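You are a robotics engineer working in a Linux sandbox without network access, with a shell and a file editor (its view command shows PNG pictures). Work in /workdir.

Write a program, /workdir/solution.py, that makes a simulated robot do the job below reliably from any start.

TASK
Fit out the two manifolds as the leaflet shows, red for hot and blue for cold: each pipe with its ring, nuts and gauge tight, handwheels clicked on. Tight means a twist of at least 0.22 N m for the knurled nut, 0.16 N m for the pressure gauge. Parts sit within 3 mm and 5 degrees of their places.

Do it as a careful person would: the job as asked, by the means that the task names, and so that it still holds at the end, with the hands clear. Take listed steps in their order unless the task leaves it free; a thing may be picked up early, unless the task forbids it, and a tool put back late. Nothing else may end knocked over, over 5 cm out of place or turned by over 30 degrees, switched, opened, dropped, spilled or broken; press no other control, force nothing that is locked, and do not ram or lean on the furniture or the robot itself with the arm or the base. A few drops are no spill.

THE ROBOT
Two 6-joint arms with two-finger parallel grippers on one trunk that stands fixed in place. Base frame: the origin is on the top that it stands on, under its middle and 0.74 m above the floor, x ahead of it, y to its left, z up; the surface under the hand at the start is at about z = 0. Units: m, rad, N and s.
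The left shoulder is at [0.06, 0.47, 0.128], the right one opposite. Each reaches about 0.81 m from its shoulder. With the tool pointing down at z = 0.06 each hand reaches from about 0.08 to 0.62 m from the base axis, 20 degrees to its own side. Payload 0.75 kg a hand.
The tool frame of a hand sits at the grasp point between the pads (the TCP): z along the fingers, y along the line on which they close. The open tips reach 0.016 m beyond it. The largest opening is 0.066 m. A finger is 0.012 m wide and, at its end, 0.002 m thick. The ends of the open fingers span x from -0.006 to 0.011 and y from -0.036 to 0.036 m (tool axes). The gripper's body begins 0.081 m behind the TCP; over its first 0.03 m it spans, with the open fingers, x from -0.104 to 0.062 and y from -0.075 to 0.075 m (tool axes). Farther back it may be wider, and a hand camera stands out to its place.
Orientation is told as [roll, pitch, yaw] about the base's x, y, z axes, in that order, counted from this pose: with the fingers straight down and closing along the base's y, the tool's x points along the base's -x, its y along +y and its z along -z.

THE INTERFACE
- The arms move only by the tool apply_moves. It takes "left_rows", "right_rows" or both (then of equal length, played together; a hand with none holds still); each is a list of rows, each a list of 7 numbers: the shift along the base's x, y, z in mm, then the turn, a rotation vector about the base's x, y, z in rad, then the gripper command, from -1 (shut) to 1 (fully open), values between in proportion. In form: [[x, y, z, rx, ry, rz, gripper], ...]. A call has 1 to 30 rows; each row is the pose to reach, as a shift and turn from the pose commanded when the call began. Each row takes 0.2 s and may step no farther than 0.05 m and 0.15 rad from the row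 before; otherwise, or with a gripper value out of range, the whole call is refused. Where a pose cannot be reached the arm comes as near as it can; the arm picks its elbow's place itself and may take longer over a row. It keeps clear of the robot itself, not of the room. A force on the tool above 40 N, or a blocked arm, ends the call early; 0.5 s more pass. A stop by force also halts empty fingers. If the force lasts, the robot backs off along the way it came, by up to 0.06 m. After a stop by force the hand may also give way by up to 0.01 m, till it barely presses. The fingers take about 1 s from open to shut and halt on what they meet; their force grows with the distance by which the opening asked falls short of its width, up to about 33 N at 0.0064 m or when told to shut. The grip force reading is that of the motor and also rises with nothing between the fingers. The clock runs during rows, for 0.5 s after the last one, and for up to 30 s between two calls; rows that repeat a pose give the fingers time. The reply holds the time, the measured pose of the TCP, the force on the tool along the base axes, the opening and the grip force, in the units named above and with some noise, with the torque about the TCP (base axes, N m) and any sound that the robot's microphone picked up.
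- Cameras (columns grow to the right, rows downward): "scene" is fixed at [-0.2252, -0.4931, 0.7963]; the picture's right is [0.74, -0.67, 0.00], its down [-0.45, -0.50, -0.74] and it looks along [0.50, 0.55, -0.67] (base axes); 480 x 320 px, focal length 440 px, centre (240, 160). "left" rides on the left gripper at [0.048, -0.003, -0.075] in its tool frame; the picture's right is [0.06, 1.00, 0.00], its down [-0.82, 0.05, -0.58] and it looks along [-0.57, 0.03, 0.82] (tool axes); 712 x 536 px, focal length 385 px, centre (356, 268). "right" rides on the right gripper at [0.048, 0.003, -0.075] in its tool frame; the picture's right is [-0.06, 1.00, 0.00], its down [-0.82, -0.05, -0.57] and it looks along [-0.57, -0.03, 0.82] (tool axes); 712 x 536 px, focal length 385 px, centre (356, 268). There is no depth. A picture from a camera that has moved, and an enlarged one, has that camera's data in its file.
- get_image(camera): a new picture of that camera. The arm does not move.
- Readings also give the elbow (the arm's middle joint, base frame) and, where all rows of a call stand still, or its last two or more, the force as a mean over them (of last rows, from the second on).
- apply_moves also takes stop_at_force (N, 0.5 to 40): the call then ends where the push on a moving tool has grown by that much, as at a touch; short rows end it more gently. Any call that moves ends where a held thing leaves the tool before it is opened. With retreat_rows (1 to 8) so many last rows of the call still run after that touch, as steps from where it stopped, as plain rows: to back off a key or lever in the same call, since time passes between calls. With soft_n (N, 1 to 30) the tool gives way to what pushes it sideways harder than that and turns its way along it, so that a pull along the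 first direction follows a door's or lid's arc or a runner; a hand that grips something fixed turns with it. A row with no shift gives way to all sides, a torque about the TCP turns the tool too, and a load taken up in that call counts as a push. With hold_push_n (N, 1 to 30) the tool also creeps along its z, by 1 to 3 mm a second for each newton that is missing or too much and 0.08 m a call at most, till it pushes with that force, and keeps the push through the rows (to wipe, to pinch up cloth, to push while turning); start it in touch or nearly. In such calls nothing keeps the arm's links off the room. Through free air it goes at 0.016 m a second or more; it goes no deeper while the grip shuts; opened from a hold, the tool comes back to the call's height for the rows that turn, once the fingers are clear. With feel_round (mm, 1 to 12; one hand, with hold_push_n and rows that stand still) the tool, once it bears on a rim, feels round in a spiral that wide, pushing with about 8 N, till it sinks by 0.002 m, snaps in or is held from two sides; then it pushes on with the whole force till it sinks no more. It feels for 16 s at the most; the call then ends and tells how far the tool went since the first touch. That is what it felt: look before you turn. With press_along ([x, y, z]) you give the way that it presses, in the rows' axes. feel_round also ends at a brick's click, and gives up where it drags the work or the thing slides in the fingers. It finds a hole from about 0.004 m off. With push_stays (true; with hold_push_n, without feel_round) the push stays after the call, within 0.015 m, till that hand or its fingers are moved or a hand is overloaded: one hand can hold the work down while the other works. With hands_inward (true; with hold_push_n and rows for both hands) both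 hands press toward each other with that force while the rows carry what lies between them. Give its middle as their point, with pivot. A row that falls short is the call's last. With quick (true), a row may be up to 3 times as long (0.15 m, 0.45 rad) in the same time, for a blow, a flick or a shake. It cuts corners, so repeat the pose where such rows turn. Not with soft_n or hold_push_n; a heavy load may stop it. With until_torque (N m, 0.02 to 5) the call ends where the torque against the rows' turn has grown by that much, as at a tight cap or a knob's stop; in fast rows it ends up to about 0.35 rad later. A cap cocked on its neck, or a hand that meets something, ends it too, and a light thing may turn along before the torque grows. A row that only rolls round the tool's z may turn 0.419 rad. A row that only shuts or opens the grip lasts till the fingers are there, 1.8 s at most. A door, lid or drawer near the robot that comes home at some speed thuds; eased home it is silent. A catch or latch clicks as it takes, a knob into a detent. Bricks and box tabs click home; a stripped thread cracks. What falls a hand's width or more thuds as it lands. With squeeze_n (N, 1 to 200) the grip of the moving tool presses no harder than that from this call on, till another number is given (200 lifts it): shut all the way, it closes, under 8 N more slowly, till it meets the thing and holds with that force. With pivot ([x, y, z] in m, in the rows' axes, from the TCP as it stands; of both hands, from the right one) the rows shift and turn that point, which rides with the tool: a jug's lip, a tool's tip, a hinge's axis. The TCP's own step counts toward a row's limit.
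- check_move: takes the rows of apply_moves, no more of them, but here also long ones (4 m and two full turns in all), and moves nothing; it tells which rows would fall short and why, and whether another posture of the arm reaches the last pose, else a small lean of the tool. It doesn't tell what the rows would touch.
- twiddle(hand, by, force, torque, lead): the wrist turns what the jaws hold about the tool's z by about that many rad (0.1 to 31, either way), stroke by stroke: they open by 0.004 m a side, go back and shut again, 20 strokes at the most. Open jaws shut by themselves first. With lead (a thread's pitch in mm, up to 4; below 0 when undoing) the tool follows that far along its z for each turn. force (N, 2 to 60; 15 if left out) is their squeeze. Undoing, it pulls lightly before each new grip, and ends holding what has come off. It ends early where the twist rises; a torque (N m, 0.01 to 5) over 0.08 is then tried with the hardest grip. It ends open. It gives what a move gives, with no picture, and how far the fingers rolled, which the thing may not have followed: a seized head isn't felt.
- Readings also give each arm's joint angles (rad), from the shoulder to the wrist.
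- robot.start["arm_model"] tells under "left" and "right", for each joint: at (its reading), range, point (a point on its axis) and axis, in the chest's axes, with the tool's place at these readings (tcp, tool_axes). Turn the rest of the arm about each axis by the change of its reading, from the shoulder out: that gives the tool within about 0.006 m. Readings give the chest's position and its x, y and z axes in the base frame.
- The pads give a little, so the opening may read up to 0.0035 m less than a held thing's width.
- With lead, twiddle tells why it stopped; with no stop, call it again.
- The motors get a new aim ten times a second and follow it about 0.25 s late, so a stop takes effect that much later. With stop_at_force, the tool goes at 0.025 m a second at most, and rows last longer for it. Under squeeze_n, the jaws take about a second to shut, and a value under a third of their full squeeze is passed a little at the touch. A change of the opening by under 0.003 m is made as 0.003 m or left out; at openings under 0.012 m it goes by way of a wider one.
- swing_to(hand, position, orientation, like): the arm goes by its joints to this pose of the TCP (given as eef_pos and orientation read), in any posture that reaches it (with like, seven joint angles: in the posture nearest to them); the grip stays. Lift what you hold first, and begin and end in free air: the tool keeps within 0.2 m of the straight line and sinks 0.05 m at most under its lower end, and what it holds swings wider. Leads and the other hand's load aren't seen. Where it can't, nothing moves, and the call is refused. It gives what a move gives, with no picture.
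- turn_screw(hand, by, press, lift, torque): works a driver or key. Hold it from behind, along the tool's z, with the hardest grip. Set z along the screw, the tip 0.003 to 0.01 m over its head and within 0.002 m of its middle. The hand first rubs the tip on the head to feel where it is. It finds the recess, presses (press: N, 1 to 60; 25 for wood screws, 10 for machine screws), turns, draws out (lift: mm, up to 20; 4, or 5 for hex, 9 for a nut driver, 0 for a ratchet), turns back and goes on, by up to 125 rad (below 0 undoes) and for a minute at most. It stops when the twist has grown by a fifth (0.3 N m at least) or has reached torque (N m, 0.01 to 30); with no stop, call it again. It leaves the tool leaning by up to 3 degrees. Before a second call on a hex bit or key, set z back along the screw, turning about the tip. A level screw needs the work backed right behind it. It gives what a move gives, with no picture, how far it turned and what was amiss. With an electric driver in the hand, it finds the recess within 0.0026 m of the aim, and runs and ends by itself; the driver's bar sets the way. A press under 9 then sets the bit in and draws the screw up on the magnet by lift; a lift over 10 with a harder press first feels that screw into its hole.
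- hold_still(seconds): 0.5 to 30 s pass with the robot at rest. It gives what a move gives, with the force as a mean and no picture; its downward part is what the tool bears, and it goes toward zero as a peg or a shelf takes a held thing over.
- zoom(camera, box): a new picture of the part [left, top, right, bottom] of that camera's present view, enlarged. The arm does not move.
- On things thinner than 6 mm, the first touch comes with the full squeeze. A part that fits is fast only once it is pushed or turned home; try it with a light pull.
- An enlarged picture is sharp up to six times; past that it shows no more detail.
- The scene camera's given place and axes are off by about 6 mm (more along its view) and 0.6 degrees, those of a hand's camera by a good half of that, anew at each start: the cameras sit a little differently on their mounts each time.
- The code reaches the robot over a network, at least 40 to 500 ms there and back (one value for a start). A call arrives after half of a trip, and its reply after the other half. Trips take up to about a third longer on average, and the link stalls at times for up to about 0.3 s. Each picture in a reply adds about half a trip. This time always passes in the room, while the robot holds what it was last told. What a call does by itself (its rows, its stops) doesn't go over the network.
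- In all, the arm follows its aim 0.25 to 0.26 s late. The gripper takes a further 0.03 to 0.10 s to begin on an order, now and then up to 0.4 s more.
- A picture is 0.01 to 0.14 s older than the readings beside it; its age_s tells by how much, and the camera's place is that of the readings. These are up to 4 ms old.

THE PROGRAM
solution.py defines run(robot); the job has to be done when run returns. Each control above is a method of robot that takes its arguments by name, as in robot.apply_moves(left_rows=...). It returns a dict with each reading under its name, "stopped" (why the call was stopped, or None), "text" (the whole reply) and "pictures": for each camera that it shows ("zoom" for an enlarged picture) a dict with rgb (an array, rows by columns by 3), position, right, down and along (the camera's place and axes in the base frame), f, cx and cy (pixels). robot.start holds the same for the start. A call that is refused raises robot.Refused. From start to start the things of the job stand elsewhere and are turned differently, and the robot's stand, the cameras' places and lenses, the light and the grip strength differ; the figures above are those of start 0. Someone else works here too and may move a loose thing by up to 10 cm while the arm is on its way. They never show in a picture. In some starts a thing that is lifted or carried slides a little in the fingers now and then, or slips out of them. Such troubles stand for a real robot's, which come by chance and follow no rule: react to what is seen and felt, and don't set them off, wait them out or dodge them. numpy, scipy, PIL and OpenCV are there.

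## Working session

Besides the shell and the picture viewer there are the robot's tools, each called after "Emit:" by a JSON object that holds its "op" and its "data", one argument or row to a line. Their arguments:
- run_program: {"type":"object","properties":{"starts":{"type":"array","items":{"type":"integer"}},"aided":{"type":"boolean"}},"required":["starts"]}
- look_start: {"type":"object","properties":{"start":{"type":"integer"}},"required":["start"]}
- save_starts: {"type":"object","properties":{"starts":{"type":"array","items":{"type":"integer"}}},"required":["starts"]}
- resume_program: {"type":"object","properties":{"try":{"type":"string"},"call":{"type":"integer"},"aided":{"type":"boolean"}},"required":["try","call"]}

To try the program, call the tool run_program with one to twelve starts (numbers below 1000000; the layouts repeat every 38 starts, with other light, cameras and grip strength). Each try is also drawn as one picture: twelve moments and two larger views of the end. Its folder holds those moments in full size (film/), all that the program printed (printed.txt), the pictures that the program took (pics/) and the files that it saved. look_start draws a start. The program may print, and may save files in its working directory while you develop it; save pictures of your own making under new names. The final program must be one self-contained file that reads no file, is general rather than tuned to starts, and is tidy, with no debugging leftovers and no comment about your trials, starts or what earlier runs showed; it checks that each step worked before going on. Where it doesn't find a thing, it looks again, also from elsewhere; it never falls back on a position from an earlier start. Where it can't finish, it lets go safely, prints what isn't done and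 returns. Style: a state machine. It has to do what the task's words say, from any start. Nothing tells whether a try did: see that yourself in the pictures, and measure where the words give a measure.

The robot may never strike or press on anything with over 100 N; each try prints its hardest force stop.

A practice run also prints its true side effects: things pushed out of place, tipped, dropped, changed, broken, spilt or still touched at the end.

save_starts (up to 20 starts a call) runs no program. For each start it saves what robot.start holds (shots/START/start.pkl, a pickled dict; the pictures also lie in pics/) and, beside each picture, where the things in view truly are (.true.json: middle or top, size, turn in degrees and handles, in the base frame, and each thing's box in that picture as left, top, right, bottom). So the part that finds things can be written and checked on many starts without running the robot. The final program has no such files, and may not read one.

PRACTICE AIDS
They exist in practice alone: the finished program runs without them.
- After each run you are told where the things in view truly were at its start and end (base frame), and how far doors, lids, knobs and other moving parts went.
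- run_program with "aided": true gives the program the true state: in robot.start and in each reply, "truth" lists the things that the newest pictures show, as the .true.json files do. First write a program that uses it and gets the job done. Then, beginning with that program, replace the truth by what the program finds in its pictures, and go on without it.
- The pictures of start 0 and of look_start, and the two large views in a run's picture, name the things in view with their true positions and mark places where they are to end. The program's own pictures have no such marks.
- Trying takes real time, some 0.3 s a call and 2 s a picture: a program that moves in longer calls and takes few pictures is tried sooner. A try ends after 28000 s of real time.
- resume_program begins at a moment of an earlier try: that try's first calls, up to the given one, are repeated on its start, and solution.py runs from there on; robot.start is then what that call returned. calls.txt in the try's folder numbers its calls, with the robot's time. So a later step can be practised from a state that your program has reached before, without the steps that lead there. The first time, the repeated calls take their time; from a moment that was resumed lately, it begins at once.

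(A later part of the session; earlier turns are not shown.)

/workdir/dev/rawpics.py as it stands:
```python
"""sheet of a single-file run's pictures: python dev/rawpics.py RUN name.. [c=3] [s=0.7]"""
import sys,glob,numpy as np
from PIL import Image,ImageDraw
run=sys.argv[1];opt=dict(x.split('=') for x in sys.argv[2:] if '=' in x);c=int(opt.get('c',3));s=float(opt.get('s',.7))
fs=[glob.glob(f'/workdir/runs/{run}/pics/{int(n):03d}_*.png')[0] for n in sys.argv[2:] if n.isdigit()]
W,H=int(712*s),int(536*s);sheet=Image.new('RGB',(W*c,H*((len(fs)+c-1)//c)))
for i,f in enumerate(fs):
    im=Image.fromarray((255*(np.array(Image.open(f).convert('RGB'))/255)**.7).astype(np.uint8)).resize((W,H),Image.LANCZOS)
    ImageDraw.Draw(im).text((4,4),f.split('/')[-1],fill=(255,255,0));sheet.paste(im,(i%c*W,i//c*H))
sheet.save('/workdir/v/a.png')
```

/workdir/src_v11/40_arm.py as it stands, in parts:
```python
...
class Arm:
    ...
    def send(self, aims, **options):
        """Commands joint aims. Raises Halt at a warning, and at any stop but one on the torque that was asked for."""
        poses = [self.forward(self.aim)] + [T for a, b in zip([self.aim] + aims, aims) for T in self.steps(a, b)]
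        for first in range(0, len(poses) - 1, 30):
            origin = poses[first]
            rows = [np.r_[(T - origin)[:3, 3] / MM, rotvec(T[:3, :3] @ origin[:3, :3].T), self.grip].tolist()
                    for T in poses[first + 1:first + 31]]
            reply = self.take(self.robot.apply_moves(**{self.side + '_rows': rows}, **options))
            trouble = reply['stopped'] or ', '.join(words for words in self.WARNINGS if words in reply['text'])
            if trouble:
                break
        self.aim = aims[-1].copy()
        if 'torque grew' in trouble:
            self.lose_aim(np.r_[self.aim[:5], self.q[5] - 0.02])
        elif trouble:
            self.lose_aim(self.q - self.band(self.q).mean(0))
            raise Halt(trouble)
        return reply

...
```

View /workdir/v/a.png

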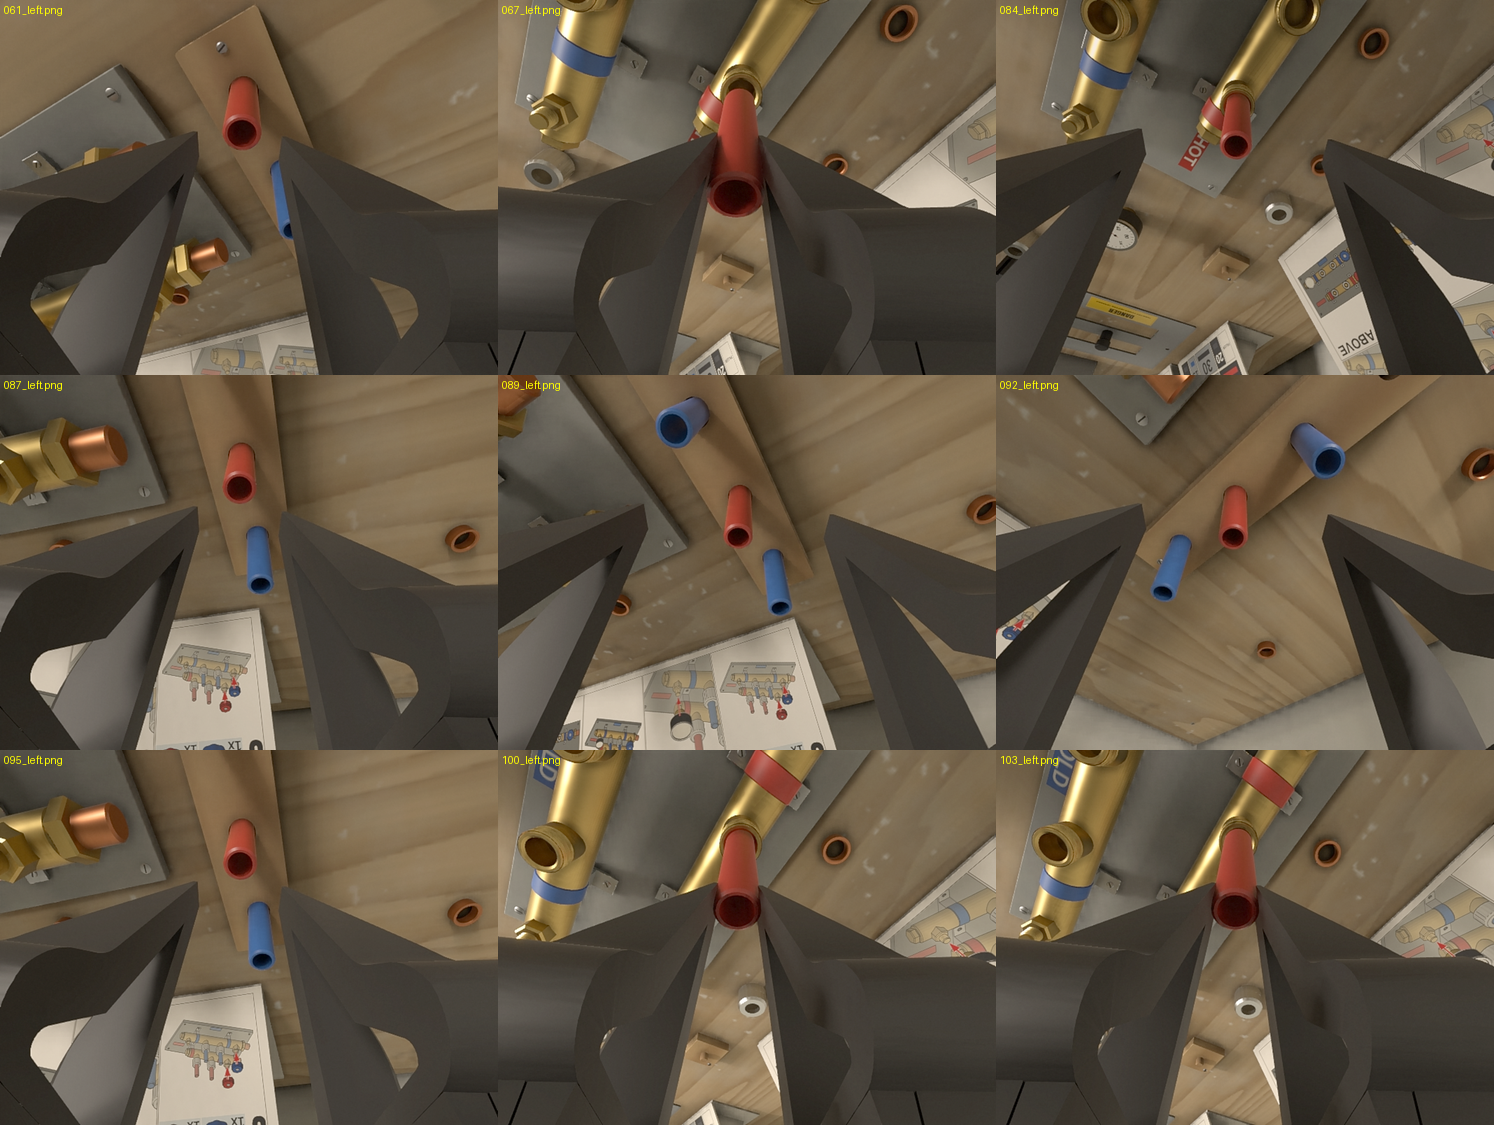

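```bash
cd /workdir; python dev/rawpics.py 040_start79 67 100 103 127 137 139 c=3 s=0.7; cp v/a.png v/b.png; sed -n 82,116p runs/040_start79/calls.txt | tr '\n' ';'; python dev/rawpics.py 040_start82 43 55 80 334 339 406 c=3 s=0.7; echo; sed -n 293,365p runs/040_start82/calls.txt | sed 's/apply_moves//' | tr '\n' ';'
```

```text
82 208.5 s get_image;83 209.8 s apply_moves;84 211.1 s apply_moves;85 212.2 s apply_moves;86 213.3 s apply_moves;87 214.4 s apply_moves;88 215.7 s apply_moves;89 217.0 s apply_moves;90 218.2 s apply_moves;91 219.6 s apply_moves;92 220.6 s apply_moves;93 221.9 s apply_moves;94 223.0 s apply_moves;95 224.3 s apply_moves;96 225.4 s apply_moves;97 226.8 s apply_moves;98 227.9 s apply_moves;99 229.2 s apply_moves;100 230.3 s apply_moves;101 231.2 s apply_moves;102 233.0 s apply_moves;103 236.6 s apply_moves;104 236.8 s get_image;105 238.1 s apply_moves;106 239.4 s apply_moves;107 240.7 s apply_moves;108 242.0 s apply_moves;109 243.3 s apply_moves;110 244.1 s apply_moves;111 245.4 s apply_moves;112 248.2 s apply_moves;113 248.3 s get_image;114 253.1 s apply_moves;115 253.3 s get_image;116 255.4 s apply_moves;
293 470.1 s get_image;294 472.1 s ;295 472.9 s ;296 474.1 s ;297 479.3 s ;298 479.4 s get_image;299 480.9 s ;300 482.4 s ;301 483.4 s ;302 484.4 s ;303 485.4 s ;304 486.5 s ;305 487.5 s ;306 488.7 s ;307 490.2 s ;308 491.4 s ;309 492.6 s ;310 493.5 s ;311 494.5 s ;312 495.8 s ;313 498.0 s ;314 500.9 s ;315 501.9 s ;316 502.9 s ;317 504.0 s ;318 505.0 s ;319 505.9 s ;320 507.5 s ;321 510.9 s ;322 511.8 s ;323 512.8 s ;324 514.4 s ;325 517.8 s ;326 518.9 s ;327 519.9 s ;328 521.0 s ;329 521.8 s ;330 523.4 s ;331 526.8 s ;332 527.7 s ;333 528.7 s ;334 532.1 s ;335 533.2 s ;336 534.2 s ;337 535.0 s ;338 536.6 s ;339 540.1 s ;340 540.9 s ;341 541.9 s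 ;342 545.4 s ;343 546.4 s ;344 547.5 s ;345 548.5 s ;346 549.3 s ;347 550.7 s ;348 553.6 s ;349 557.2 s ;350 559.6 s ;351 563.4 s ;352 565.8 s ;353 568.6 s ;354 572.8 s ;355 574.4 s ;356 575.3 s ;357 576.3 s ;358 578.1 s ;359 579.0 s swing_to;360 581.8 s ;361 582.0 s get_image;362 584.0 s ;363 587.1 s ;364 590.4 s ;365 591.4 s ;
```

View /workdir/v/b.png

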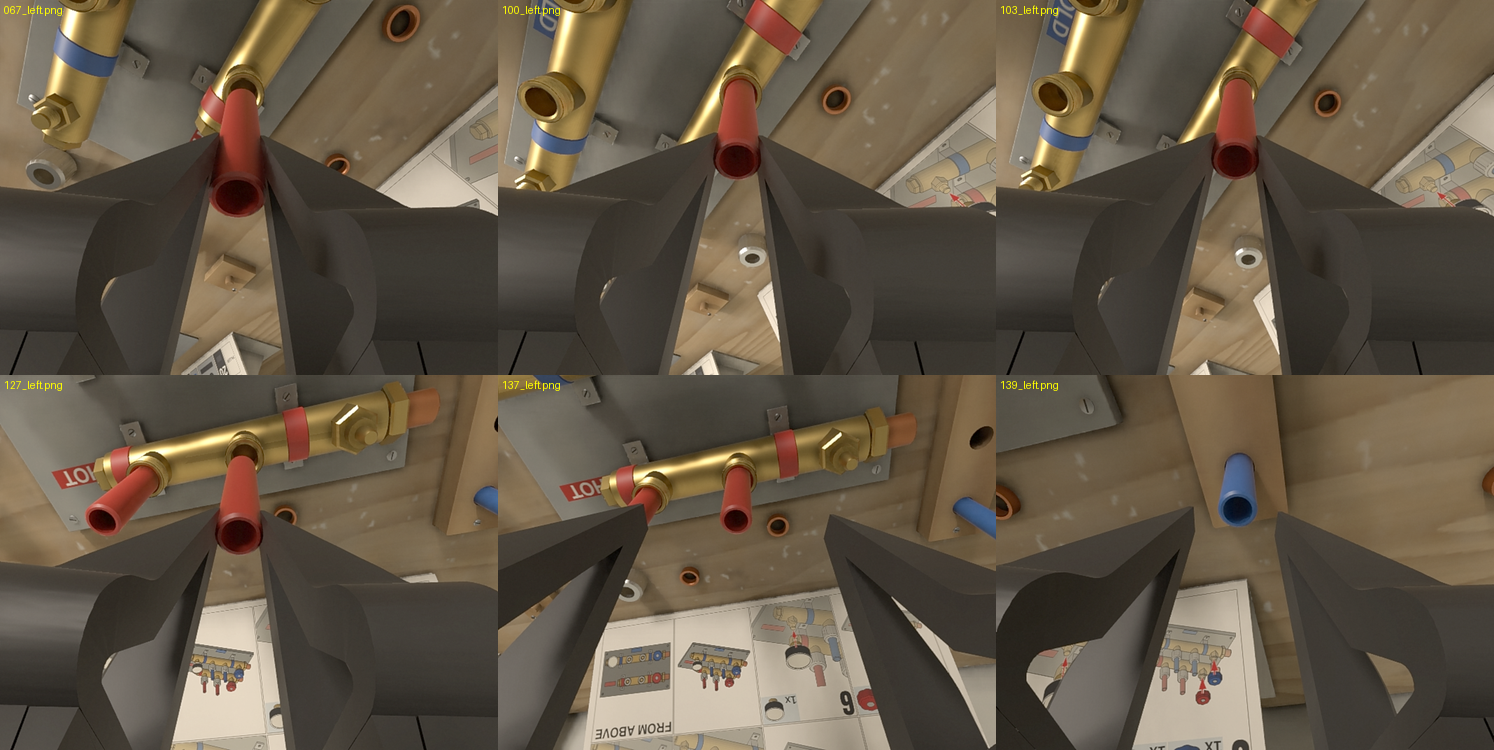

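View /workdir/v/a.png

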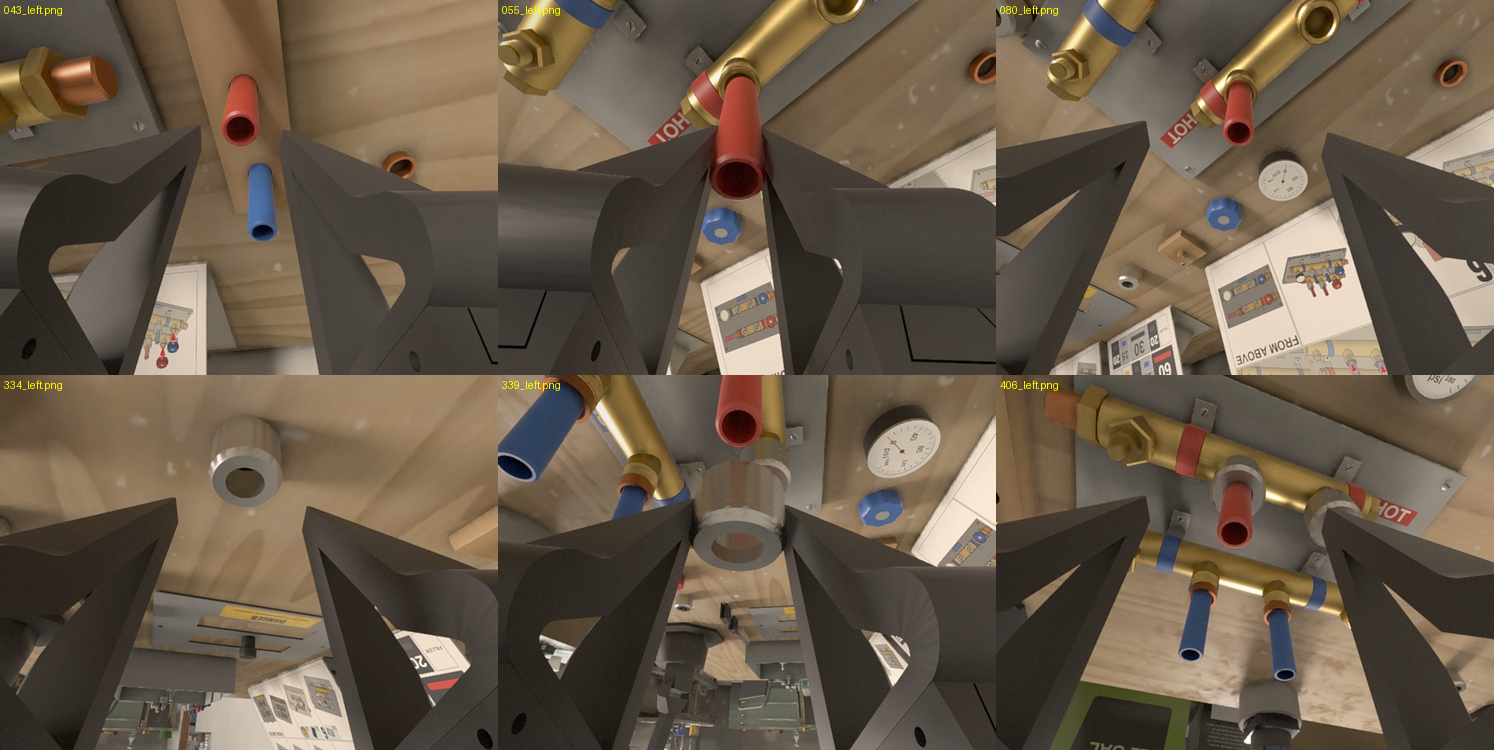

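```bash
cd /workdir; python dev/rawpics.py 040_start79 428 434 443 453 455 457 463 521 526 c=3 s=0.7; sed -n 384,420p runs/040_start79/calls.txt | sed 's/apply_moves//' | tr '\n' ';'
```

```text
384 734.8 s get_image;385 737.1 s ;386 738.2 s ;387 739.2 s ;388 740.3 s ;389 744.8 s ;390 745.0 s get_image;391 746.7 s ;392 748.2 s ;393 749.1 s ;394 750.6 s ;395 752.5 s ;396 758.6 s ;397 764.2 s ;398 764.4 s get_image;399 766.5 s ;400 767.6 s ;401 768.5 s ;402 769.7 s ;403 772.1 s ;404 773.0 s ;405 774.9 s ;406 775.8 s swing_to;407 782.0 s ;408 782.2 s get_image;409 784.6 s ;410 784.8 s get_image;411 791.9 s ;412 792.1 s get_image;413 794.2 s ;414 795.1 s ;415 796.4 s ;416 800.8 s ;417 800.9 s get_image;418 802.7 s ;419 804.4 s ;420 805.7 s ;
```

View /workdir/v/a.png

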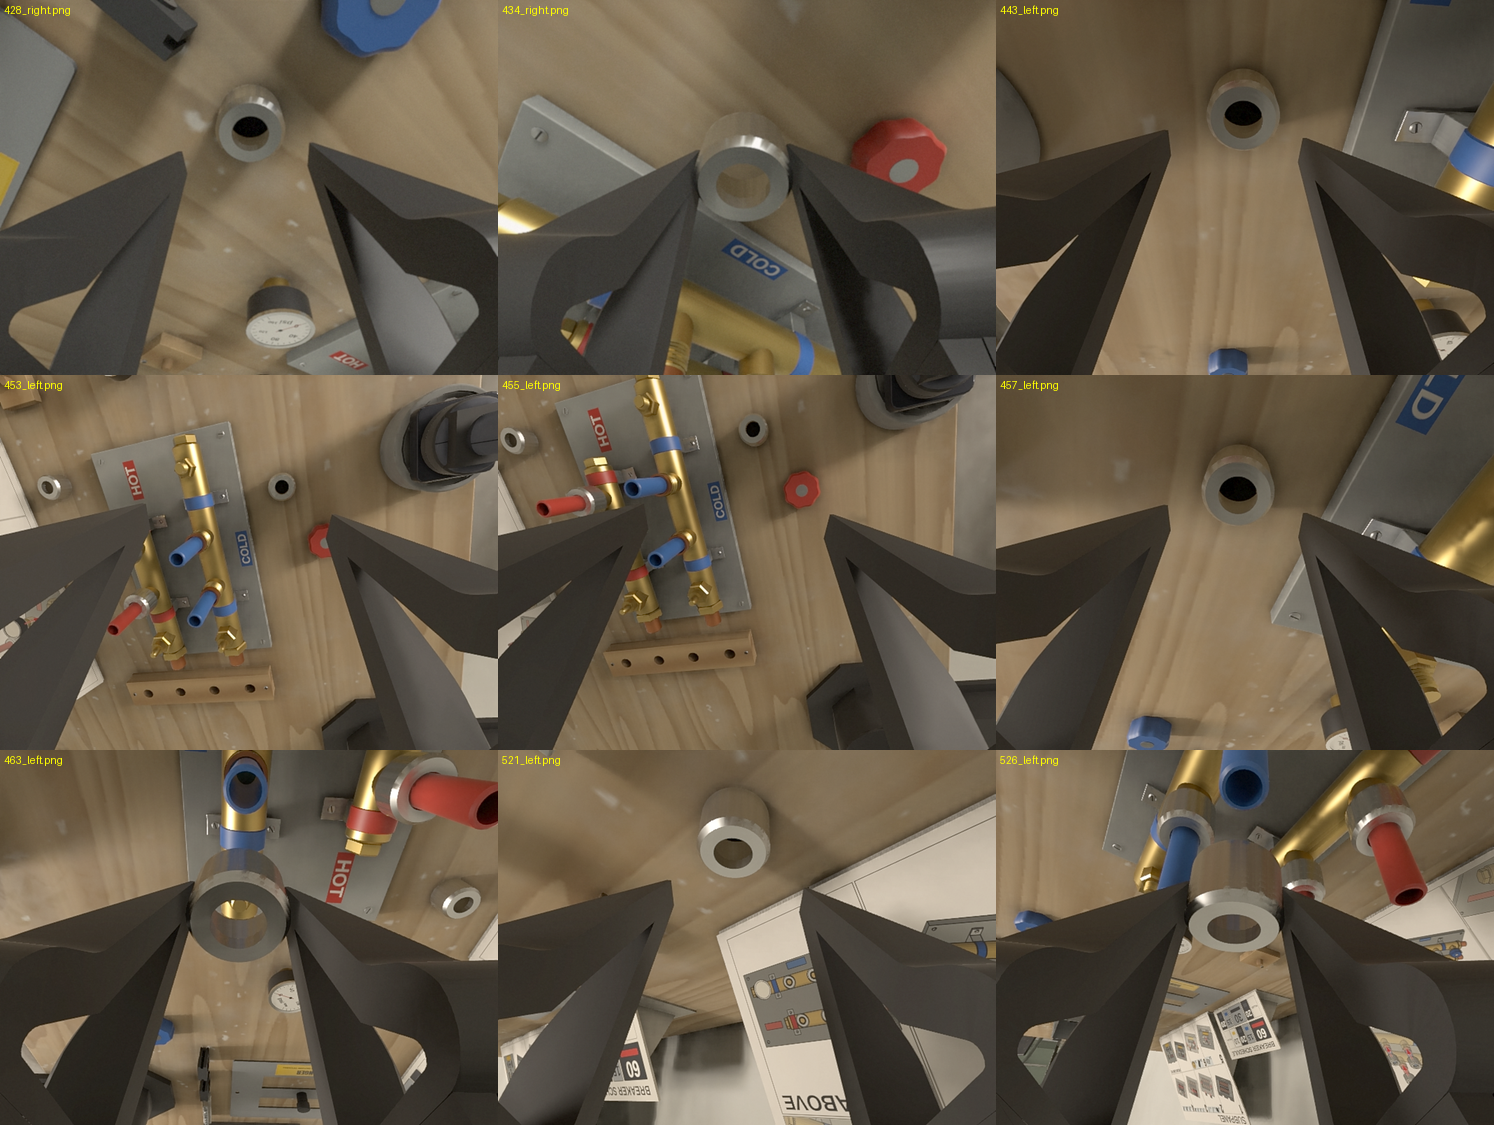

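Emit:
{"op": "run_program", "data": {
  "starts": [88,89,90,91,92,93,94,95,96,97,98,99],
  "aided": false
}}

```text
start 88: the program ran to its end; ended at 1179 s after 640 calls; force stops 0; side effects: none; picture: runs/041_start88/film.png
truly, at the start (base frame, m): pipe stub middle [0.265, 0.365, 0.044], turned -90.0 degrees; copper ring middle [0.141, 0.364, 0.005], turned 138.0 degrees; pipe stub middle [0.385, 0.365, 0.044], turned -90.0 degrees; copper ring middle [0.27, 0.427, 0.005], turned 30.0 degrees; pipe stub middle [0.445, 0.365, 0.044], turned -90.0 degrees; copper ring middle [0.486, 0.297, 0.005], turned 65.0 degrees; pipe stub middle [0.325, 0.365, 0.044], turned -90.0 degrees; copper ring middle [0.464, 0.241, 0.005], turned 112.0 degrees; knurled nut middle [0.156, 0.143, 0.013], turned -12.0 degrees; knurled nut middle [0.137, -0.078, 0.013], turned -55.0 degrees; knurled nut middle [0.182, -0.003, 0.013], turned 92.0 degrees; knurled nut middle [0.437, 0.0, 0.013], turned -43.0 degrees; valve handwheel middle [0.39, -0.159, 0.01], turned -3.0 degrees; valve handwheel middle [0.477, 0.153, 0.01], turned 80.0 degrees; pressure gauge middle [0.262, -0.179, 0.019], turned 136.0 degrees; subpanel cover middle [0.403, -0.41, 0.016], turned -180.0 degrees
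truly, at the end (base frame, m): pipe stub middle [0.361, 0.105, 0.1], turned -120.0 degrees; pipe stub middle [0.361, 0.17, 0.1], turned -137.0 degrees; pipe stub middle [0.269, 0.105, 0.1], turned -135.0 degrees; pipe stub middle [0.269, 0.17, 0.1], turned -136.0 degrees; knurled nut middle [0.361, 0.105, 0.082], turned 149.0 degrees; knurled nut middle [0.361, 0.17, 0.082], turned -109.0 degrees; knurled nut middle [0.269, 0.105, 0.082], turned 22.0 degrees; knurled nut middle [0.269, 0.17, 0.082], turned -54.0 degrees; valve handwheel middle [0.361, 0.24, 0.09], turned -4.0 degrees; valve handwheel middle [0.269, 0.24, 0.09], turned 108.0 degrees; pressure gauge middle [0.269, 0.025, 0.087], turned -149.0 degrees; subpanel cover middle [0.403, -0.41, 0.016], turned -180.0 degrees; cable entry middle [0.225, -0.29, 0.017], turned -90.0 degrees; breaker schedule card middle [0.622, -0.355, 0.059], turned -90.0 degrees; leaflet middle [0.654, -0.68, 0.133], turned -90.0 degrees

start 89: the program ran to its end; ended at 1055 s after 587 calls; force stops 0; side effects: none; picture: runs/041_start89/film.png
truly, at the start (base frame, m): pipe stub middle [0.265, 0.365, 0.044], turned -90.0 degrees; copper ring middle [0.381, 0.419, 0.005], turned 32.0 degrees; pipe stub middle [0.385, 0.365, 0.044], turned -90.0 degrees; copper ring middle [0.511, 0.268, 0.005], turned 67.0 degrees; pipe stub middle [0.445, 0.365, 0.044], turned -90.0 degrees; copper ring middle [0.191, 0.41, 0.005], turned 133.0 degrees; pipe stub middle [0.325, 0.365, 0.044], turned -90.0 degrees; copper ring middle [0.515, 0.11, 0.005], turned 31.0 degrees; knurled nut middle [0.292, -0.079, 0.013], turned 161.0 degrees; knurled nut middle [0.455, -0.037, 0.013], turned 129.0 degrees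; knurled nut middle [0.434, 0.248, 0.013], turned 154.0 degrees; knurled nut middle [0.157, -0.009, 0.013], turned -55.0 degrees; valve handwheel middle [0.349, -0.247, 0.01], turned 170.0 degrees; valve handwheel middle [0.377, -0.074, 0.01], turned 33.0 degrees; pressure gauge middle [0.498, 0.156, 0.019], turned 105.0 degrees; cable entry middle [0.225, -0.29, 0.017], turned -90.0 degrees
truly, at the end (base frame, m): pipe stub middle [0.361, 0.105, 0.1], turned -120.0 degrees; pipe stub middle [0.361, 0.17, 0.1], turned -134.0 degrees; pipe stub middle [0.269, 0.17, 0.1], turned -133.0 degrees; pipe stub middle [0.269, 0.105, 0.1], turned -135.0 degrees; knurled nut middle [0.361, 0.17, 0.082], turned 137.0 degrees; knurled nut middle [0.269, 0.17, 0.082], turned 44.0 degrees; knurled nut middle [0.269, 0.105, 0.082], turned -2.0 degrees; knurled nut middle [0.361, 0.105, 0.082], turned 72.0 degrees; valve handwheel middle [0.361, 0.24, 0.09], turned -127.0 degrees; valve handwheel middle [0.269, 0.24, 0.09], turned 78.0 degrees; pressure gauge middle [0.269, 0.025, 0.087], turned 140.0 degrees; subpanel cover middle [0.403, -0.41, 0.016], turned -180.0 degrees; cable entry middle [0.225, -0.29, 0.017], turned -90.0 degrees; breaker schedule card middle [0.622, -0.355, 0.059], turned -90.0 degrees; leaflet middle [0.654, -0.68, 0.133], turned -90.0 degrees

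start 90: the program ran to its end; ended at 1199 s after 666 calls; force stops 0; side effects: none; picture: runs/041_start90/film.png
truly, at the start (base frame, m): pipe stub middle [0.265, 0.365, 0.044], turned -90.0 degrees; copper ring middle [0.193, 0.116, 0.005], turned -29.0 degrees; pipe stub middle [0.385, 0.365, 0.044], turned -90.0 degrees; copper ring middle [0.125, 0.294, 0.005], turned 104.0 degrees; pipe stub middle [0.445, 0.365, 0.044], turned -90.0 degrees; copper ring middle [0.453, 0.254, 0.005], turned -32.0 degrees; pipe stub middle [0.325, 0.365, 0.044], turned -90.0 degrees; copper ring middle [0.41, 0.485, 0.005], turned -162.0 degrees; knurled nut middle [0.247, -0.207, 0.013], turned -94.0 degrees; knurled nut middle [0.39, -0.175, 0.013], turned -152.0 degrees; knurled nut middle [0.418, -0.056, 0.013], turned 172.0 degrees; knurled nut middle [0.179, -0.086, 0.013], turned -169.0 degrees; valve handwheel middle [0.488, 0.023, 0.01], turned -61.0 degrees; valve handwheel middle [0.589, -0.144, 0.01], turned 17.0 degrees; pressure gauge middle [0.423, 0.153, 0.019], turned -152.0 degrees; subpanel cover middle [0.403, -0.41, 0.016], turned -180.0 degrees
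truly, at the end (base frame, m): pipe stub middle [0.361, 0.105, 0.1], turned -105.0 degrees; pipe stub middle [0.361, 0.17, 0.1], turned -149.0 degrees; pipe stub middle [0.269, 0.105, 0.1], turned -136.0 degrees; pipe stub middle [0.269, 0.17, 0.1], turned -136.0 degrees; knurled nut middle [0.269, 0.105, 0.082], turned -9.0 degrees; knurled nut middle [0.269, 0.17, 0.082], turned -113.0 degrees; knurled nut middle [0.361, 0.17, 0.082], turned 104.0 degrees; knurled nut middle [0.361, 0.105, 0.082], turned -54.0 degrees; valve handwheel middle [0.361, 0.24, 0.09], turned -91.0 degrees; valve handwheel middle [0.269, 0.24, 0.09], turned -173.0 degrees; pressure gauge middle [0.269, 0.025, 0.087], turned 112.0 degrees; subpanel cover middle [0.403, -0.41, 0.016], turned -180.0 degrees; cable entry middle [0.225, -0.29, 0.017], turned -90.0 degrees; breaker schedule card middle [0.622, -0.355, 0.059], turned -90.0 degrees

start 91: the program ran to its end; ended at 1191 s after 571 calls; force stops 0; side effects: none; picture: runs/041_start91/film.png
truly, at the start (base frame, m): pipe stub middle [0.265, 0.365, 0.044], turned -90.0 degrees; copper ring middle [0.268, 0.468, 0.005], turned -135.0 degrees; pipe stub middle [0.385, 0.365, 0.044], turned -90.0 degrees; copper ring middle [0.164, 0.218, 0.005], turned 167.0 degrees; pipe stub middle [0.445, 0.365, 0.044], turned -90.0 degrees; copper ring middle [0.092, 0.32, 0.005], turned 69.0 degrees; pipe stub middle [0.325, 0.365, 0.044], turned -90.0 degrees; copper ring middle [0.528, 0.298, 0.005], turned 45.0 degrees; knurled nut middle [0.321, -0.179, 0.013], turned 148.0 degrees; knurled nut middle [0.422, -0.257, 0.013], turned -81.0 degrees; knurled nut middle [0.514, 0.063, 0.013], turned 94.0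 degrees; knurled nut middle [0.463, 0.202, 0.013], turned 72.0 degrees; valve handwheel middle [0.247, -0.179, 0.01], turned 103.0 degrees; valve handwheel middle [0.454, -0.02, 0.01], turned 87.0 degrees; pressure gauge middle [0.454, -0.174, 0.019], turned -16.0 degrees; cable entry middle [0.225, -0.29, 0.017], turned -90.0 degrees
truly, at the end (base frame, m): pipe stub middle [0.361, 0.105, 0.1], turned -120.0 degrees; pipe stub middle [0.361, 0.17, 0.1], turned -136.0 degrees; pipe stub middle [0.269, 0.105, 0.1], turned -134.0 degrees; pipe stub middle [0.269, 0.17, 0.1], turned -135.0 degrees; knurled nut middle [0.269, 0.105, 0.082], turned -112.0 degrees; knurled nut middle [0.269, 0.17, 0.082], turned 170.0 degrees; knurled nut middle [0.361, 0.17, 0.082], turned -3.0 degrees; knurled nut middle [0.361, 0.105, 0.082], turned 65.0 degrees; valve handwheel middle [0.361, 0.24, 0.09], turned 147.0 degrees; valve handwheel middle [0.269, 0.24, 0.09], turned 81.0 degrees; pressure gauge middle [0.269, 0.025, 0.087], turned 112.0 degrees; subpanel cover middle [0.403, -0.41, 0.016], turned -180.0 degrees; cable entry middle [0.225, -0.36, 0.017], turned -90.0 degrees; cable entry middle [0.225, -0.29, 0.017], turned -90.0 degrees; breaker schedule card middle [0.622, -0.355, 0.059], turned -90.0 degrees; leaflet middle [0.654, -0.68, 0.133], turned -90.0 degrees

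start 92: the program ran to its end; ended at 1036 s after 651 calls; force stops 0; side effects: none; picture: runs/041_start92/film.png
truly, at the start (base frame, m): pipe stub middle [0.265, 0.365, 0.044], turned -90.0 degrees; copper ring middle [0.17, 0.209, 0.005], turned -41.0 degrees; pipe stub middle [0.385, 0.365, 0.044], turned -90.0 degrees; copper ring middle [0.558, 0.394, 0.005], turned 13.0 degrees; pipe stub middle [0.445, 0.365, 0.044], turned -90.0 degrees; copper ring middle [0.09, 0.281, 0.005], turned -152.0 degrees; pipe stub middle [0.325, 0.365, 0.044], turned -90.0 degrees; copper ring middle [0.631, 0.416, 0.005], turned -134.0 degrees; knurled nut middle [0.113, 0.034, 0.013], turned -31.0 degrees; knurled nut middle [0.14, -0.027, 0.013], turned 50.0 degrees; knurled nut middle [0.322, -0.112, 0.013], turned 18.0 degrees; knurled nut middle [0.574, -0.193, 0.013], turned -121.0 degrees; valve handwheel middle [0.48, 0.096, 0.01], turned 146.0 degrees; valve handwheel middle [0.477, -0.042, 0.01], turned 58.0 degrees; pressure gauge middle [0.398, -0.203, 0.019], turned 23.0 degrees; cable entry middle [0.225, -0.36, 0.017], turned -90.0 degrees
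truly, at the end (base frame, m): pipe stub middle [0.361, 0.105, 0.1], turned -106.0 degrees; pipe stub middle [0.361, 0.17, 0.1], turned -135.0 degrees; pipe stub middle [0.269, 0.17, 0.1], turned -134.0 degrees; pipe stub middle [0.269, 0.106, 0.1], turned -136.0 degrees; knurled nut middle [0.361, 0.17, 0.082], turned 35.0 degrees; knurled nut middle [0.361, 0.105, 0.082], turned -180.0 degrees; knurled nut middle [0.269, 0.105, 0.082], turned 99.0 degrees; knurled nut middle [0.269, 0.17, 0.082], turned -51.0 degrees; valve handwheel middle [0.361, 0.24, 0.09], turned 176.0 degrees; valve handwheel middle [0.269, 0.24, 0.09], turned 59.0 degrees; pressure gauge middle [0.269, 0.025, 0.087], turned 89.0 degrees; subpanel cover middle [0.403, -0.41, 0.016], turned -180.0 degrees; cable entry middle [0.225, -0.29, 0.017], turned -90.0 degrees; breaker schedule card middle [0.622, -0.355, 0.059], turned -90.0 degrees; leaflet middle [0.654, -0.68, 0.133], turned -90.0 degrees

start 93: the program ran to its end; ended at 1066 s after 644 calls; force stops 0; side effects: none; picture: runs/041_start93/film.png
truly, at the start (base frame, m): pipe stub middle [0.265, 0.365, 0.044], turned -90.0 degrees; copper ring middle [0.496, 0.235, 0.005], turned -150.0 degrees; pipe stub middle [0.385, 0.365, 0.044], turned -90.0 degrees; copper ring middle [0.188, 0.332, 0.005], turned 73.0 degrees; pipe stub middle [0.445, 0.365, 0.044], turned -90.0 degrees; copper ring middle [0.51, 0.305, 0.005], turned -138.0 degrees; pipe stub middle [0.325, 0.365, 0.044], turned -90.0 degrees; copper ring middle [0.5, 0.171, 0.005], turned -110.0 degrees; knurled nut middle [0.426, -0.182, 0.013], turned -2.0 degrees; knurled nut middle [0.485, 0.115, 0.013], turned -173.0 degrees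; knurled nut middle [0.144, 0.231, 0.013], turned 28.0 degrees; knurled nut middle [0.167, -0.013, 0.013], turned -95.0 degrees; valve handwheel middle [0.353, -0.205, 0.01], turned 163.0 degrees; valve handwheel middle [0.484, 0.052, 0.01], turned 117.0 degrees; pressure gauge middle [0.174, -0.114, 0.019], turned -94.0 degrees; subpanel cover middle [0.403, -0.41, 0.016], turned -180.0 degrees
truly, at the end (base frame, m): pipe stub middle [0.361, 0.105, 0.1], turned -105.0 degrees; pipe stub middle [0.361, 0.17, 0.1], turned -132.0 degrees; pipe stub middle [0.269, 0.105, 0.1], turned -135.0 degrees; pipe stub middle [0.269, 0.17, 0.1], turned -137.0 degrees; knurled nut middle [0.269, 0.17, 0.082], turned 49.0 degrees; knurled nut middle [0.269, 0.105, 0.082], turned -51.0 degrees; knurled nut middle [0.361, 0.17, 0.082], turned 20.0 degrees; knurled nut middle [0.361, 0.105, 0.082], turned -25.0 degrees; valve handwheel middle [0.361, 0.24, 0.09], turned -162.0 degrees; valve handwheel middle [0.269, 0.24, 0.09], turned 87.0 degrees; pressure gauge middle [0.269, 0.025, 0.087], turned 34.0 degrees; subpanel cover middle [0.403, -0.41, 0.016], turned -180.0 degrees; breaker schedule card middle [0.622, -0.355, 0.059], turned -90.0 degrees
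Backing off from "aim": stopped in row 6 (left hand): the held thing left the tool; the commanded pose is now the measured one

start 94: the program ran to its end; ended at 1085 s after 585 calls; force stops 0; side effects: none; picture: runs/041_start94/film.png
truly, at the start (base frame, m): pipe stub middle [0.265, 0.365, 0.044], turned -90.0 degrees; copper ring middle [0.285, 0.561, 0.005], turned -132.0 degrees; pipe stub middle [0.385, 0.365, 0.044], turned -90.0 degrees; copper ring middle [0.084, 0.319, 0.005], turned 11.0 degrees; pipe stub middle [0.445, 0.365, 0.044], turned -90.0 degrees; copper ring middle [0.489, 0.312, 0.005], turned -128.0 degrees; pipe stub middle [0.325, 0.365, 0.044], turned -90.0 degrees; copper ring middle [0.35, 0.449, 0.005], turned -76.0 degrees; knurled nut middle [0.122, 0.041, 0.013], turned -78.0 degrees; knurled nut middle [0.497, -0.215, 0.013], turned -143.0 degrees; knurled nut middle [0.476, 0.218, 0.013], turned -117.0 degrees; knurled nut middle [0.099, -0.047, 0.013], turned -176.0 degrees; valve handwheel middle [0.223, -0.044, 0.01], turned 68.0 degrees; valve handwheel middle [0.185, 0.171, 0.01], turned -26.0 degrees; pressure gauge middle [0.292, -0.219, 0.019], turned 126.0 degrees; subpanel cover middle [0.403, -0.41, 0.016], turned -180.0 degrees
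truly, at the end (base frame, m): pipe stub middle [0.361, 0.17, 0.1], turned -120.0 degrees; pipe stub middle [0.361, 0.105, 0.1], turned -120.0 degrees; pipe stub middle [0.269, 0.105, 0.1], turned -135.0 degrees; pipe stub middle [0.269, 0.17, 0.1], turned -135.0 degrees; knurled nut middle [0.361, 0.17, 0.082], turned 169.0 degrees; knurled nut middle [0.269, 0.17, 0.082], turned -46.0 degrees; knurled nut middle [0.361, 0.105, 0.082], turned -32.0 degrees; knurled nut middle [0.269, 0.105, 0.082], turned 56.0 degrees; valve handwheel middle [0.361, 0.24, 0.09], turned -52.0 degrees; valve handwheel middle [0.269, 0.24, 0.09], turned -162.0 degrees; pressure gauge middle [0.269, 0.025, 0.087], turned 165.0 degrees; subpanel cover middle [0.403, -0.41, 0.016], turned -180.0 degrees; cable entry middle [0.225, -0.29, 0.017], turned -90.0 degrees; breaker schedule card middle [0.622, -0.355, 0.059], turned -90.0 degrees; leaflet middle [0.654, -0.68, 0.133], turned -90.0 degrees; leaflet middle [0.643, 0.2, 0.133], turned -90.0 degrees

start 95: the program ran to its end; ended at 1126 s after 722 calls; force stops 0; side effects: none; picture: runs/041_start95/film.png
truly, at the start (base frame, m): pipe stub middle [0.265, 0.315, 0.044], turned -90.0 degrees; copper ring middle [0.124, 0.323, 0.005], turned 81.0 degrees; pipe stub middle [0.385, 0.315, 0.044], turned -90.0 degrees; copper ring middle [0.194, 0.294, 0.005], turned 40.0 degrees; pipe stub middle [0.445, 0.315, 0.044], turned -90.0 degrees; copper ring middle [0.471, 0.182, 0.005], turned -133.0 degrees; pipe stub middle [0.325, 0.315, 0.044], turned -90.0 degrees; copper ring middle [0.433, 0.39, 0.005], turned -107.0 degrees; knurled nut middle [0.177, -0.006, 0.013], turned 109.0 degrees;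 knurled nut middle [0.292, -0.134, 0.013], turned 9.0 degrees; knurled nut middle [0.496, -0.001, 0.013], turned -160.0 degrees; knurled nut middle [0.403, -0.096, 0.013], turned 168.0 degrees; valve handwheel middle [0.31, -0.207, 0.01], turned 72.0 degrees; valve handwheel middle [0.542, -0.234, 0.01], turned 23.0 degrees; pressure gauge middle [0.199, -0.13, 0.019], turned -105.0 degrees; subpanel cover middle [0.403, -0.46, 0.016], turned -180.0 degrees
truly, at the end (base frame, m): pipe stub middle [0.361, 0.055, 0.1], turned -142.0 degrees; pipe stub middle [0.361, 0.12, 0.1], turned -121.0 degrees; pipe stub middle [0.269, 0.055, 0.1], turned -139.0 degrees; pipe stub middle [0.269, 0.12, 0.1], turned -145.0 degrees; knurled nut middle [0.361, 0.055, 0.082], turned -141.0 degrees; knurled nut middle [0.269, 0.055, 0.082], turned -27.0 degrees; knurled nut middle [0.361, 0.12, 0.082], turned 90.0 degrees; knurled nut middle [0.269, 0.12, 0.082], turned 144.0 degrees; valve handwheel middle [0.361, 0.19, 0.09], turned 142.0 degrees; valve handwheel middle [0.269, 0.19, 0.09], turned 8.0 degrees; pressure gauge middle [0.269, -0.025, 0.087], turned -157.0 degrees; subpanel cover middle [0.403, -0.46, 0.016], turned -180.0 degrees; breaker schedule card middle [0.622, -0.405, 0.059], turned -90.0 degrees

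start 96: the program ran to its end; ended at 1573 s after 653 calls; force stops 0; side effects: none; picture: runs/041_start96/film.png
truly, at the start (base frame, m): pipe stub middle [0.265, 0.365, 0.044], turned -90.0 degrees; copper ring middle [0.513, 0.138, 0.005], turned -16.0 degrees; pipe stub middle [0.385, 0.365, 0.044], turned -90.0 degrees; copper ring middle [0.174, 0.287, 0.005], turned 70.0 degrees; pipe stub middle [0.445, 0.365, 0.044], turned -90.0 degrees; copper ring middle [0.479, 0.444, 0.005], turned -31.0 degrees; pipe stub middle [0.325, 0.365, 0.044], turned -90.0 degrees; copper ring middle [0.503, 0.266, 0.005], turned 10.0 degrees; knurled nut middle [0.335, -0.072, 0.013], turned 111.0 degrees; knurled nut middle [0.408, -0.089, 0.013], turned -65.0 degrees; knurled nut middle [0.168, -0.201, 0.013], turned -155.0 degrees; knurled nut middle [0.08, 0.048, 0.013], turned 9.0 degrees; valve handwheel middle [0.198, -0.071, 0.01], turned 11.0 degrees; valve handwheel middle [0.585, -0.144, 0.01], turned -118.0 degrees; pressure gauge middle [0.509, -0.067, 0.019], turned 16.0 degrees; subpanel cover middle [0.403, -0.41, 0.016], turned -180.0 degrees
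truly, at the end (base frame, m): pipe stub middle [0.361, 0.105, 0.1], turned -106.0 degrees; pipe stub middle [0.269, 0.17, 0.1], turned -135.0 degrees; pipe stub middle [0.269, 0.105, 0.1], turned -136.0 degrees; copper ring middle [0.503, 0.266, 0.005], turned 10.0 degrees; knurled nut middle [0.269, 0.105, 0.082], turned 150.0 degrees; knurled nut middle [0.408, -0.089, 0.013], turned -65.0 degrees; knurled nut middle [0.269, 0.17, 0.082], turned -147.0 degrees; knurled nut middle [0.361, 0.105, 0.082], turned -57.0 degrees; valve handwheel middle [0.361, 0.24, 0.09], turned 24.0 degrees; valve handwheel middle [0.269, 0.24, 0.09], turned 39.0 degrees; pressure gauge middle [0.269, 0.025, 0.087], turned 144.0 degrees; subpanel cover middle [0.403, -0.41, 0.016], turned -180.0 degrees; breaker schedule card middle [0.622, -0.355, 0.059], turned -90.0 degrees
Not done: red pipe on the hot manifold
Not done: ring on the hot manifold
Not done: nut on the hot manifold

start 97: the program ran to its end; ended at 1243 s after 690 calls; force stops 0; side effects: none; picture: runs/041_start97/film.png
truly, at the start (base frame, m): pipe stub middle [0.265, 0.315, 0.044], turned -90.0 degrees; copper ring middle [0.575, 0.381, 0.005], turned -144.0 degrees; pipe stub middle [0.385, 0.315, 0.044], turned -90.0 degrees; copper ring middle [0.233, 0.373, 0.005], turned 6.0 degrees; pipe stub middle [0.445, 0.315, 0.044], turned -90.0 degrees; copper ring middle [0.446, 0.18, 0.005], turned -61.0 degrees; pipe stub middle [0.325, 0.315, 0.044], turned -90.0 degrees; knurled nut middle [0.29, -0.306, 0.013], turned -22.0 degrees; knurled nut middle [0.163, -0.011, 0.013], turned -103.0 degrees; knurled nut middle [0.151, 0.209, 0.013], turned 17.0 degrees; knurled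 nut middle [0.555, -0.243, 0.013], turned -137.0 degrees; valve handwheel middle [0.209, -0.248, 0.01], turned 148.0 degrees; valve handwheel middle [0.234, -0.141, 0.01], turned 151.0 degrees; pressure gauge middle [0.382, -0.196, 0.019], turned -63.0 degrees; cable entry middle [0.225, -0.41, 0.017], turned -90.0 degrees; neutral bar middle [0.225, -0.515, 0.012], turned 0.0 degrees
truly, at the end (base frame, m): pipe stub middle [0.361, 0.055, 0.1], turned -120.0 degrees; pipe stub middle [0.361, 0.12, 0.1], turned -121.0 degrees; pipe stub middle [0.269, 0.12, 0.1], turned -135.0 degrees; pipe stub middle [0.269, 0.055, 0.1], turned -120.0 degrees; knurled nut middle [0.269, 0.12, 0.082], turned 120.0 degrees; knurled nut middle [0.361, 0.12, 0.082], turned -157.0 degrees; knurled nut middle [0.361, 0.055, 0.082], turned 175.0 degrees; knurled nut middle [0.269, 0.055, 0.082], turned -85.0 degrees; valve handwheel middle [0.361, 0.19, 0.09], turned 68.0 degrees; valve handwheel middle [0.269, 0.19, 0.09], turned 135.0 degrees; pressure gauge middle [0.269, -0.025, 0.087], turned 34.0 degrees; subpanel cover middle [0.403, -0.46, 0.016], turned -180.0 degrees; cable entry middle [0.225, -0.41, 0.017], turned -90.0 degrees; neutral bar middle [0.225, -0.515, 0.012], turned 0.0 degrees; cable entry middle [0.225, -0.34, 0.017], turned -90.0 degrees; breaker schedule card middle [0.622, -0.405, 0.059], turned -90.0 degrees

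start 98: the program ran to its end; ended at 1247 s after 763 calls; force stops 0; side effects: none; picture: runs/041_start98/film.png
truly, at the start (base frame, m): pipe stub middle [0.265, 0.315, 0.044], turned -90.0 degrees; copper ring middle [0.145, 0.227, 0.005], turned -46.0 degrees; pipe stub middle [0.385, 0.315, 0.044], turned -90.0 degrees; copper ring middle [0.381, 0.387, 0.005], turned 163.0 degrees; pipe stub middle [0.445, 0.315, 0.044], turned -90.0 degrees; copper ring middle [0.45, 0.185, 0.005], turned 163.0 degrees; pipe stub middle [0.325, 0.315, 0.044], turned -90.0 degrees; copper ring middle [0.174, 0.281, 0.005], turned -110.0 degrees; knurled nut middle [0.069, -0.21, 0.013], turned 30.0 degrees; knurled nut middle [0.177, 0.002, 0.013], turned 11.0 degrees; knurled nut middle [0.493, -0.038, 0.013], turned 33.0 degrees; knurled nut middle [0.232, -0.17, 0.013], turned 166.0 degrees; valve handwheel middle [0.358, -0.299, 0.01], turned 159.0 degrees; valve handwheel middle [0.461, 0.07, 0.01], turned 102.0 degrees; pressure gauge middle [0.497, 0.168, 0.019], turned -135.0 degrees; neutral bar middle [0.225, -0.515, 0.012], turned 0.0 degrees
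truly, at the end (base frame, m): pipe stub middle [0.361, 0.056, 0.1], turned -150.0 degrees; pipe stub middle [0.361, 0.12, 0.1], turned -121.0 degrees; pipe stub middle [0.269, 0.055, 0.1], turned -120.0 degrees; pipe stub middle [0.269, 0.121, 0.1], turned -121.0 degrees; knurled nut middle [0.269, 0.12, 0.082], turned -4.0 degrees; knurled nut middle [0.361, 0.055, 0.082], turned -176.0 degrees; knurled nut middle [0.269, 0.055, 0.082], turned 9.0 degrees; knurled nut middle [0.361, 0.12, 0.082], turned 37.0 degrees; valve handwheel middle [0.361, 0.19, 0.09], turned -173.0 degrees; valve handwheel middle [0.269, 0.19, 0.09], turned 42.0 degrees; pressure gauge middle [0.269, -0.025, 0.087], turned -104.0 degrees; subpanel cover middle [0.403, -0.46, 0.016], turned -180.0 degrees; cable entry middle [0.225, -0.41, 0.017], turned -90.0 degrees; cable entry middle [0.225, -0.34, 0.017], turned -90.0 degrees; neutral bar middle [0.225, -0.515, 0.012], turned 0.0 degrees; breaker schedule card middle [0.622, -0.405, 0.059], turned -90.0 degrees
Backing off from "aim": the pipe does not show
Backing off from "aim": the pipe does not show
Backing off from "tighten": it is not tight

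start 99: the program ran to its end; ended at 1253 s after 642 calls; force stops 0; side effects: none; picture: runs/041_start99/film.png
truly, at the start (base frame, m): pipe stub middle [0.265, 0.465, 0.044], turned -90.0 degrees; copper ring middle [0.191, 0.58, 0.005], turned -59.0 degrees; pipe stub middle [0.385, 0.465, 0.044], turned -90.0 degrees; copper ring middle [0.491, 0.344, 0.005], turned -150.0 degrees; pipe stub middle [0.445, 0.465, 0.044], turned -90.0 degrees; copper ring middle [0.348, 0.577, 0.005], turned 156.0 degrees; pipe stub middle [0.325, 0.465, 0.044], turned -90.0 degrees; copper ring middle [0.185, 0.533, 0.005], turned 80.0 degrees; knurled nut middle [0.43, -0.112, 0.013], turned 92.0 degrees; knurled nut middle [0.32, -0.062, 0.013], turned -153.0 degrees; knurled nut middle [0.183, 0.218, 0.013], turned -40.0 degrees; knurled nut middle [0.161, 0.054, 0.013], turned -134.0 degrees; valve handwheel middle [0.474, 0.104, 0.01], turned 96.0 degrees; valve handwheel middle [0.597, -0.043, 0.01], turned 167.0 degrees; pressure gauge middle [0.447, 0.017, 0.021], turned -9.0 degrees; subpanel cover middle [0.403, -0.31, 0.016], turned -180.0 degrees
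truly, at the end (base frame, m): pipe stub middle [0.361, 0.205, 0.1], turned -136.0 degrees; pipe stub middle [0.361, 0.27, 0.1], turned -150.0 degrees; pipe stub middle [0.269, 0.27, 0.1], turned -117.0 degrees; pipe stub middle [0.269, 0.205, 0.1], turned -135.0 degrees; knurled nut middle [0.269, 0.27, 0.082], turned 25.0 degrees; knurled nut middle [0.361, 0.27, 0.082], turned 114.0 degrees; knurled nut middle [0.269, 0.205, 0.082], turned -32.0 degrees; knurled nut middle [0.361, 0.205, 0.082], turned -66.0 degrees; valve handwheel middle [0.361, 0.34, 0.091], turned 80.0 degrees; valve handwheel middle [0.269, 0.34, 0.09], turned -136.0 degrees; pressure gauge middle [0.269, 0.125, 0.087], turned -30.0 degrees; subpanel cover middle [0.403, -0.31, 0.016], turned -180.0 degrees; leaflet middle [0.636, 0.264, 0.133], turned -86.0 degrees; leaflet middle [0.654, -0.58, 0.133], turned -90.0 degrees; breaker schedule card middle [0.622, -0.255, 0.059], turned -90.0 degrees
Backing off from "insert": the part did not go in
```

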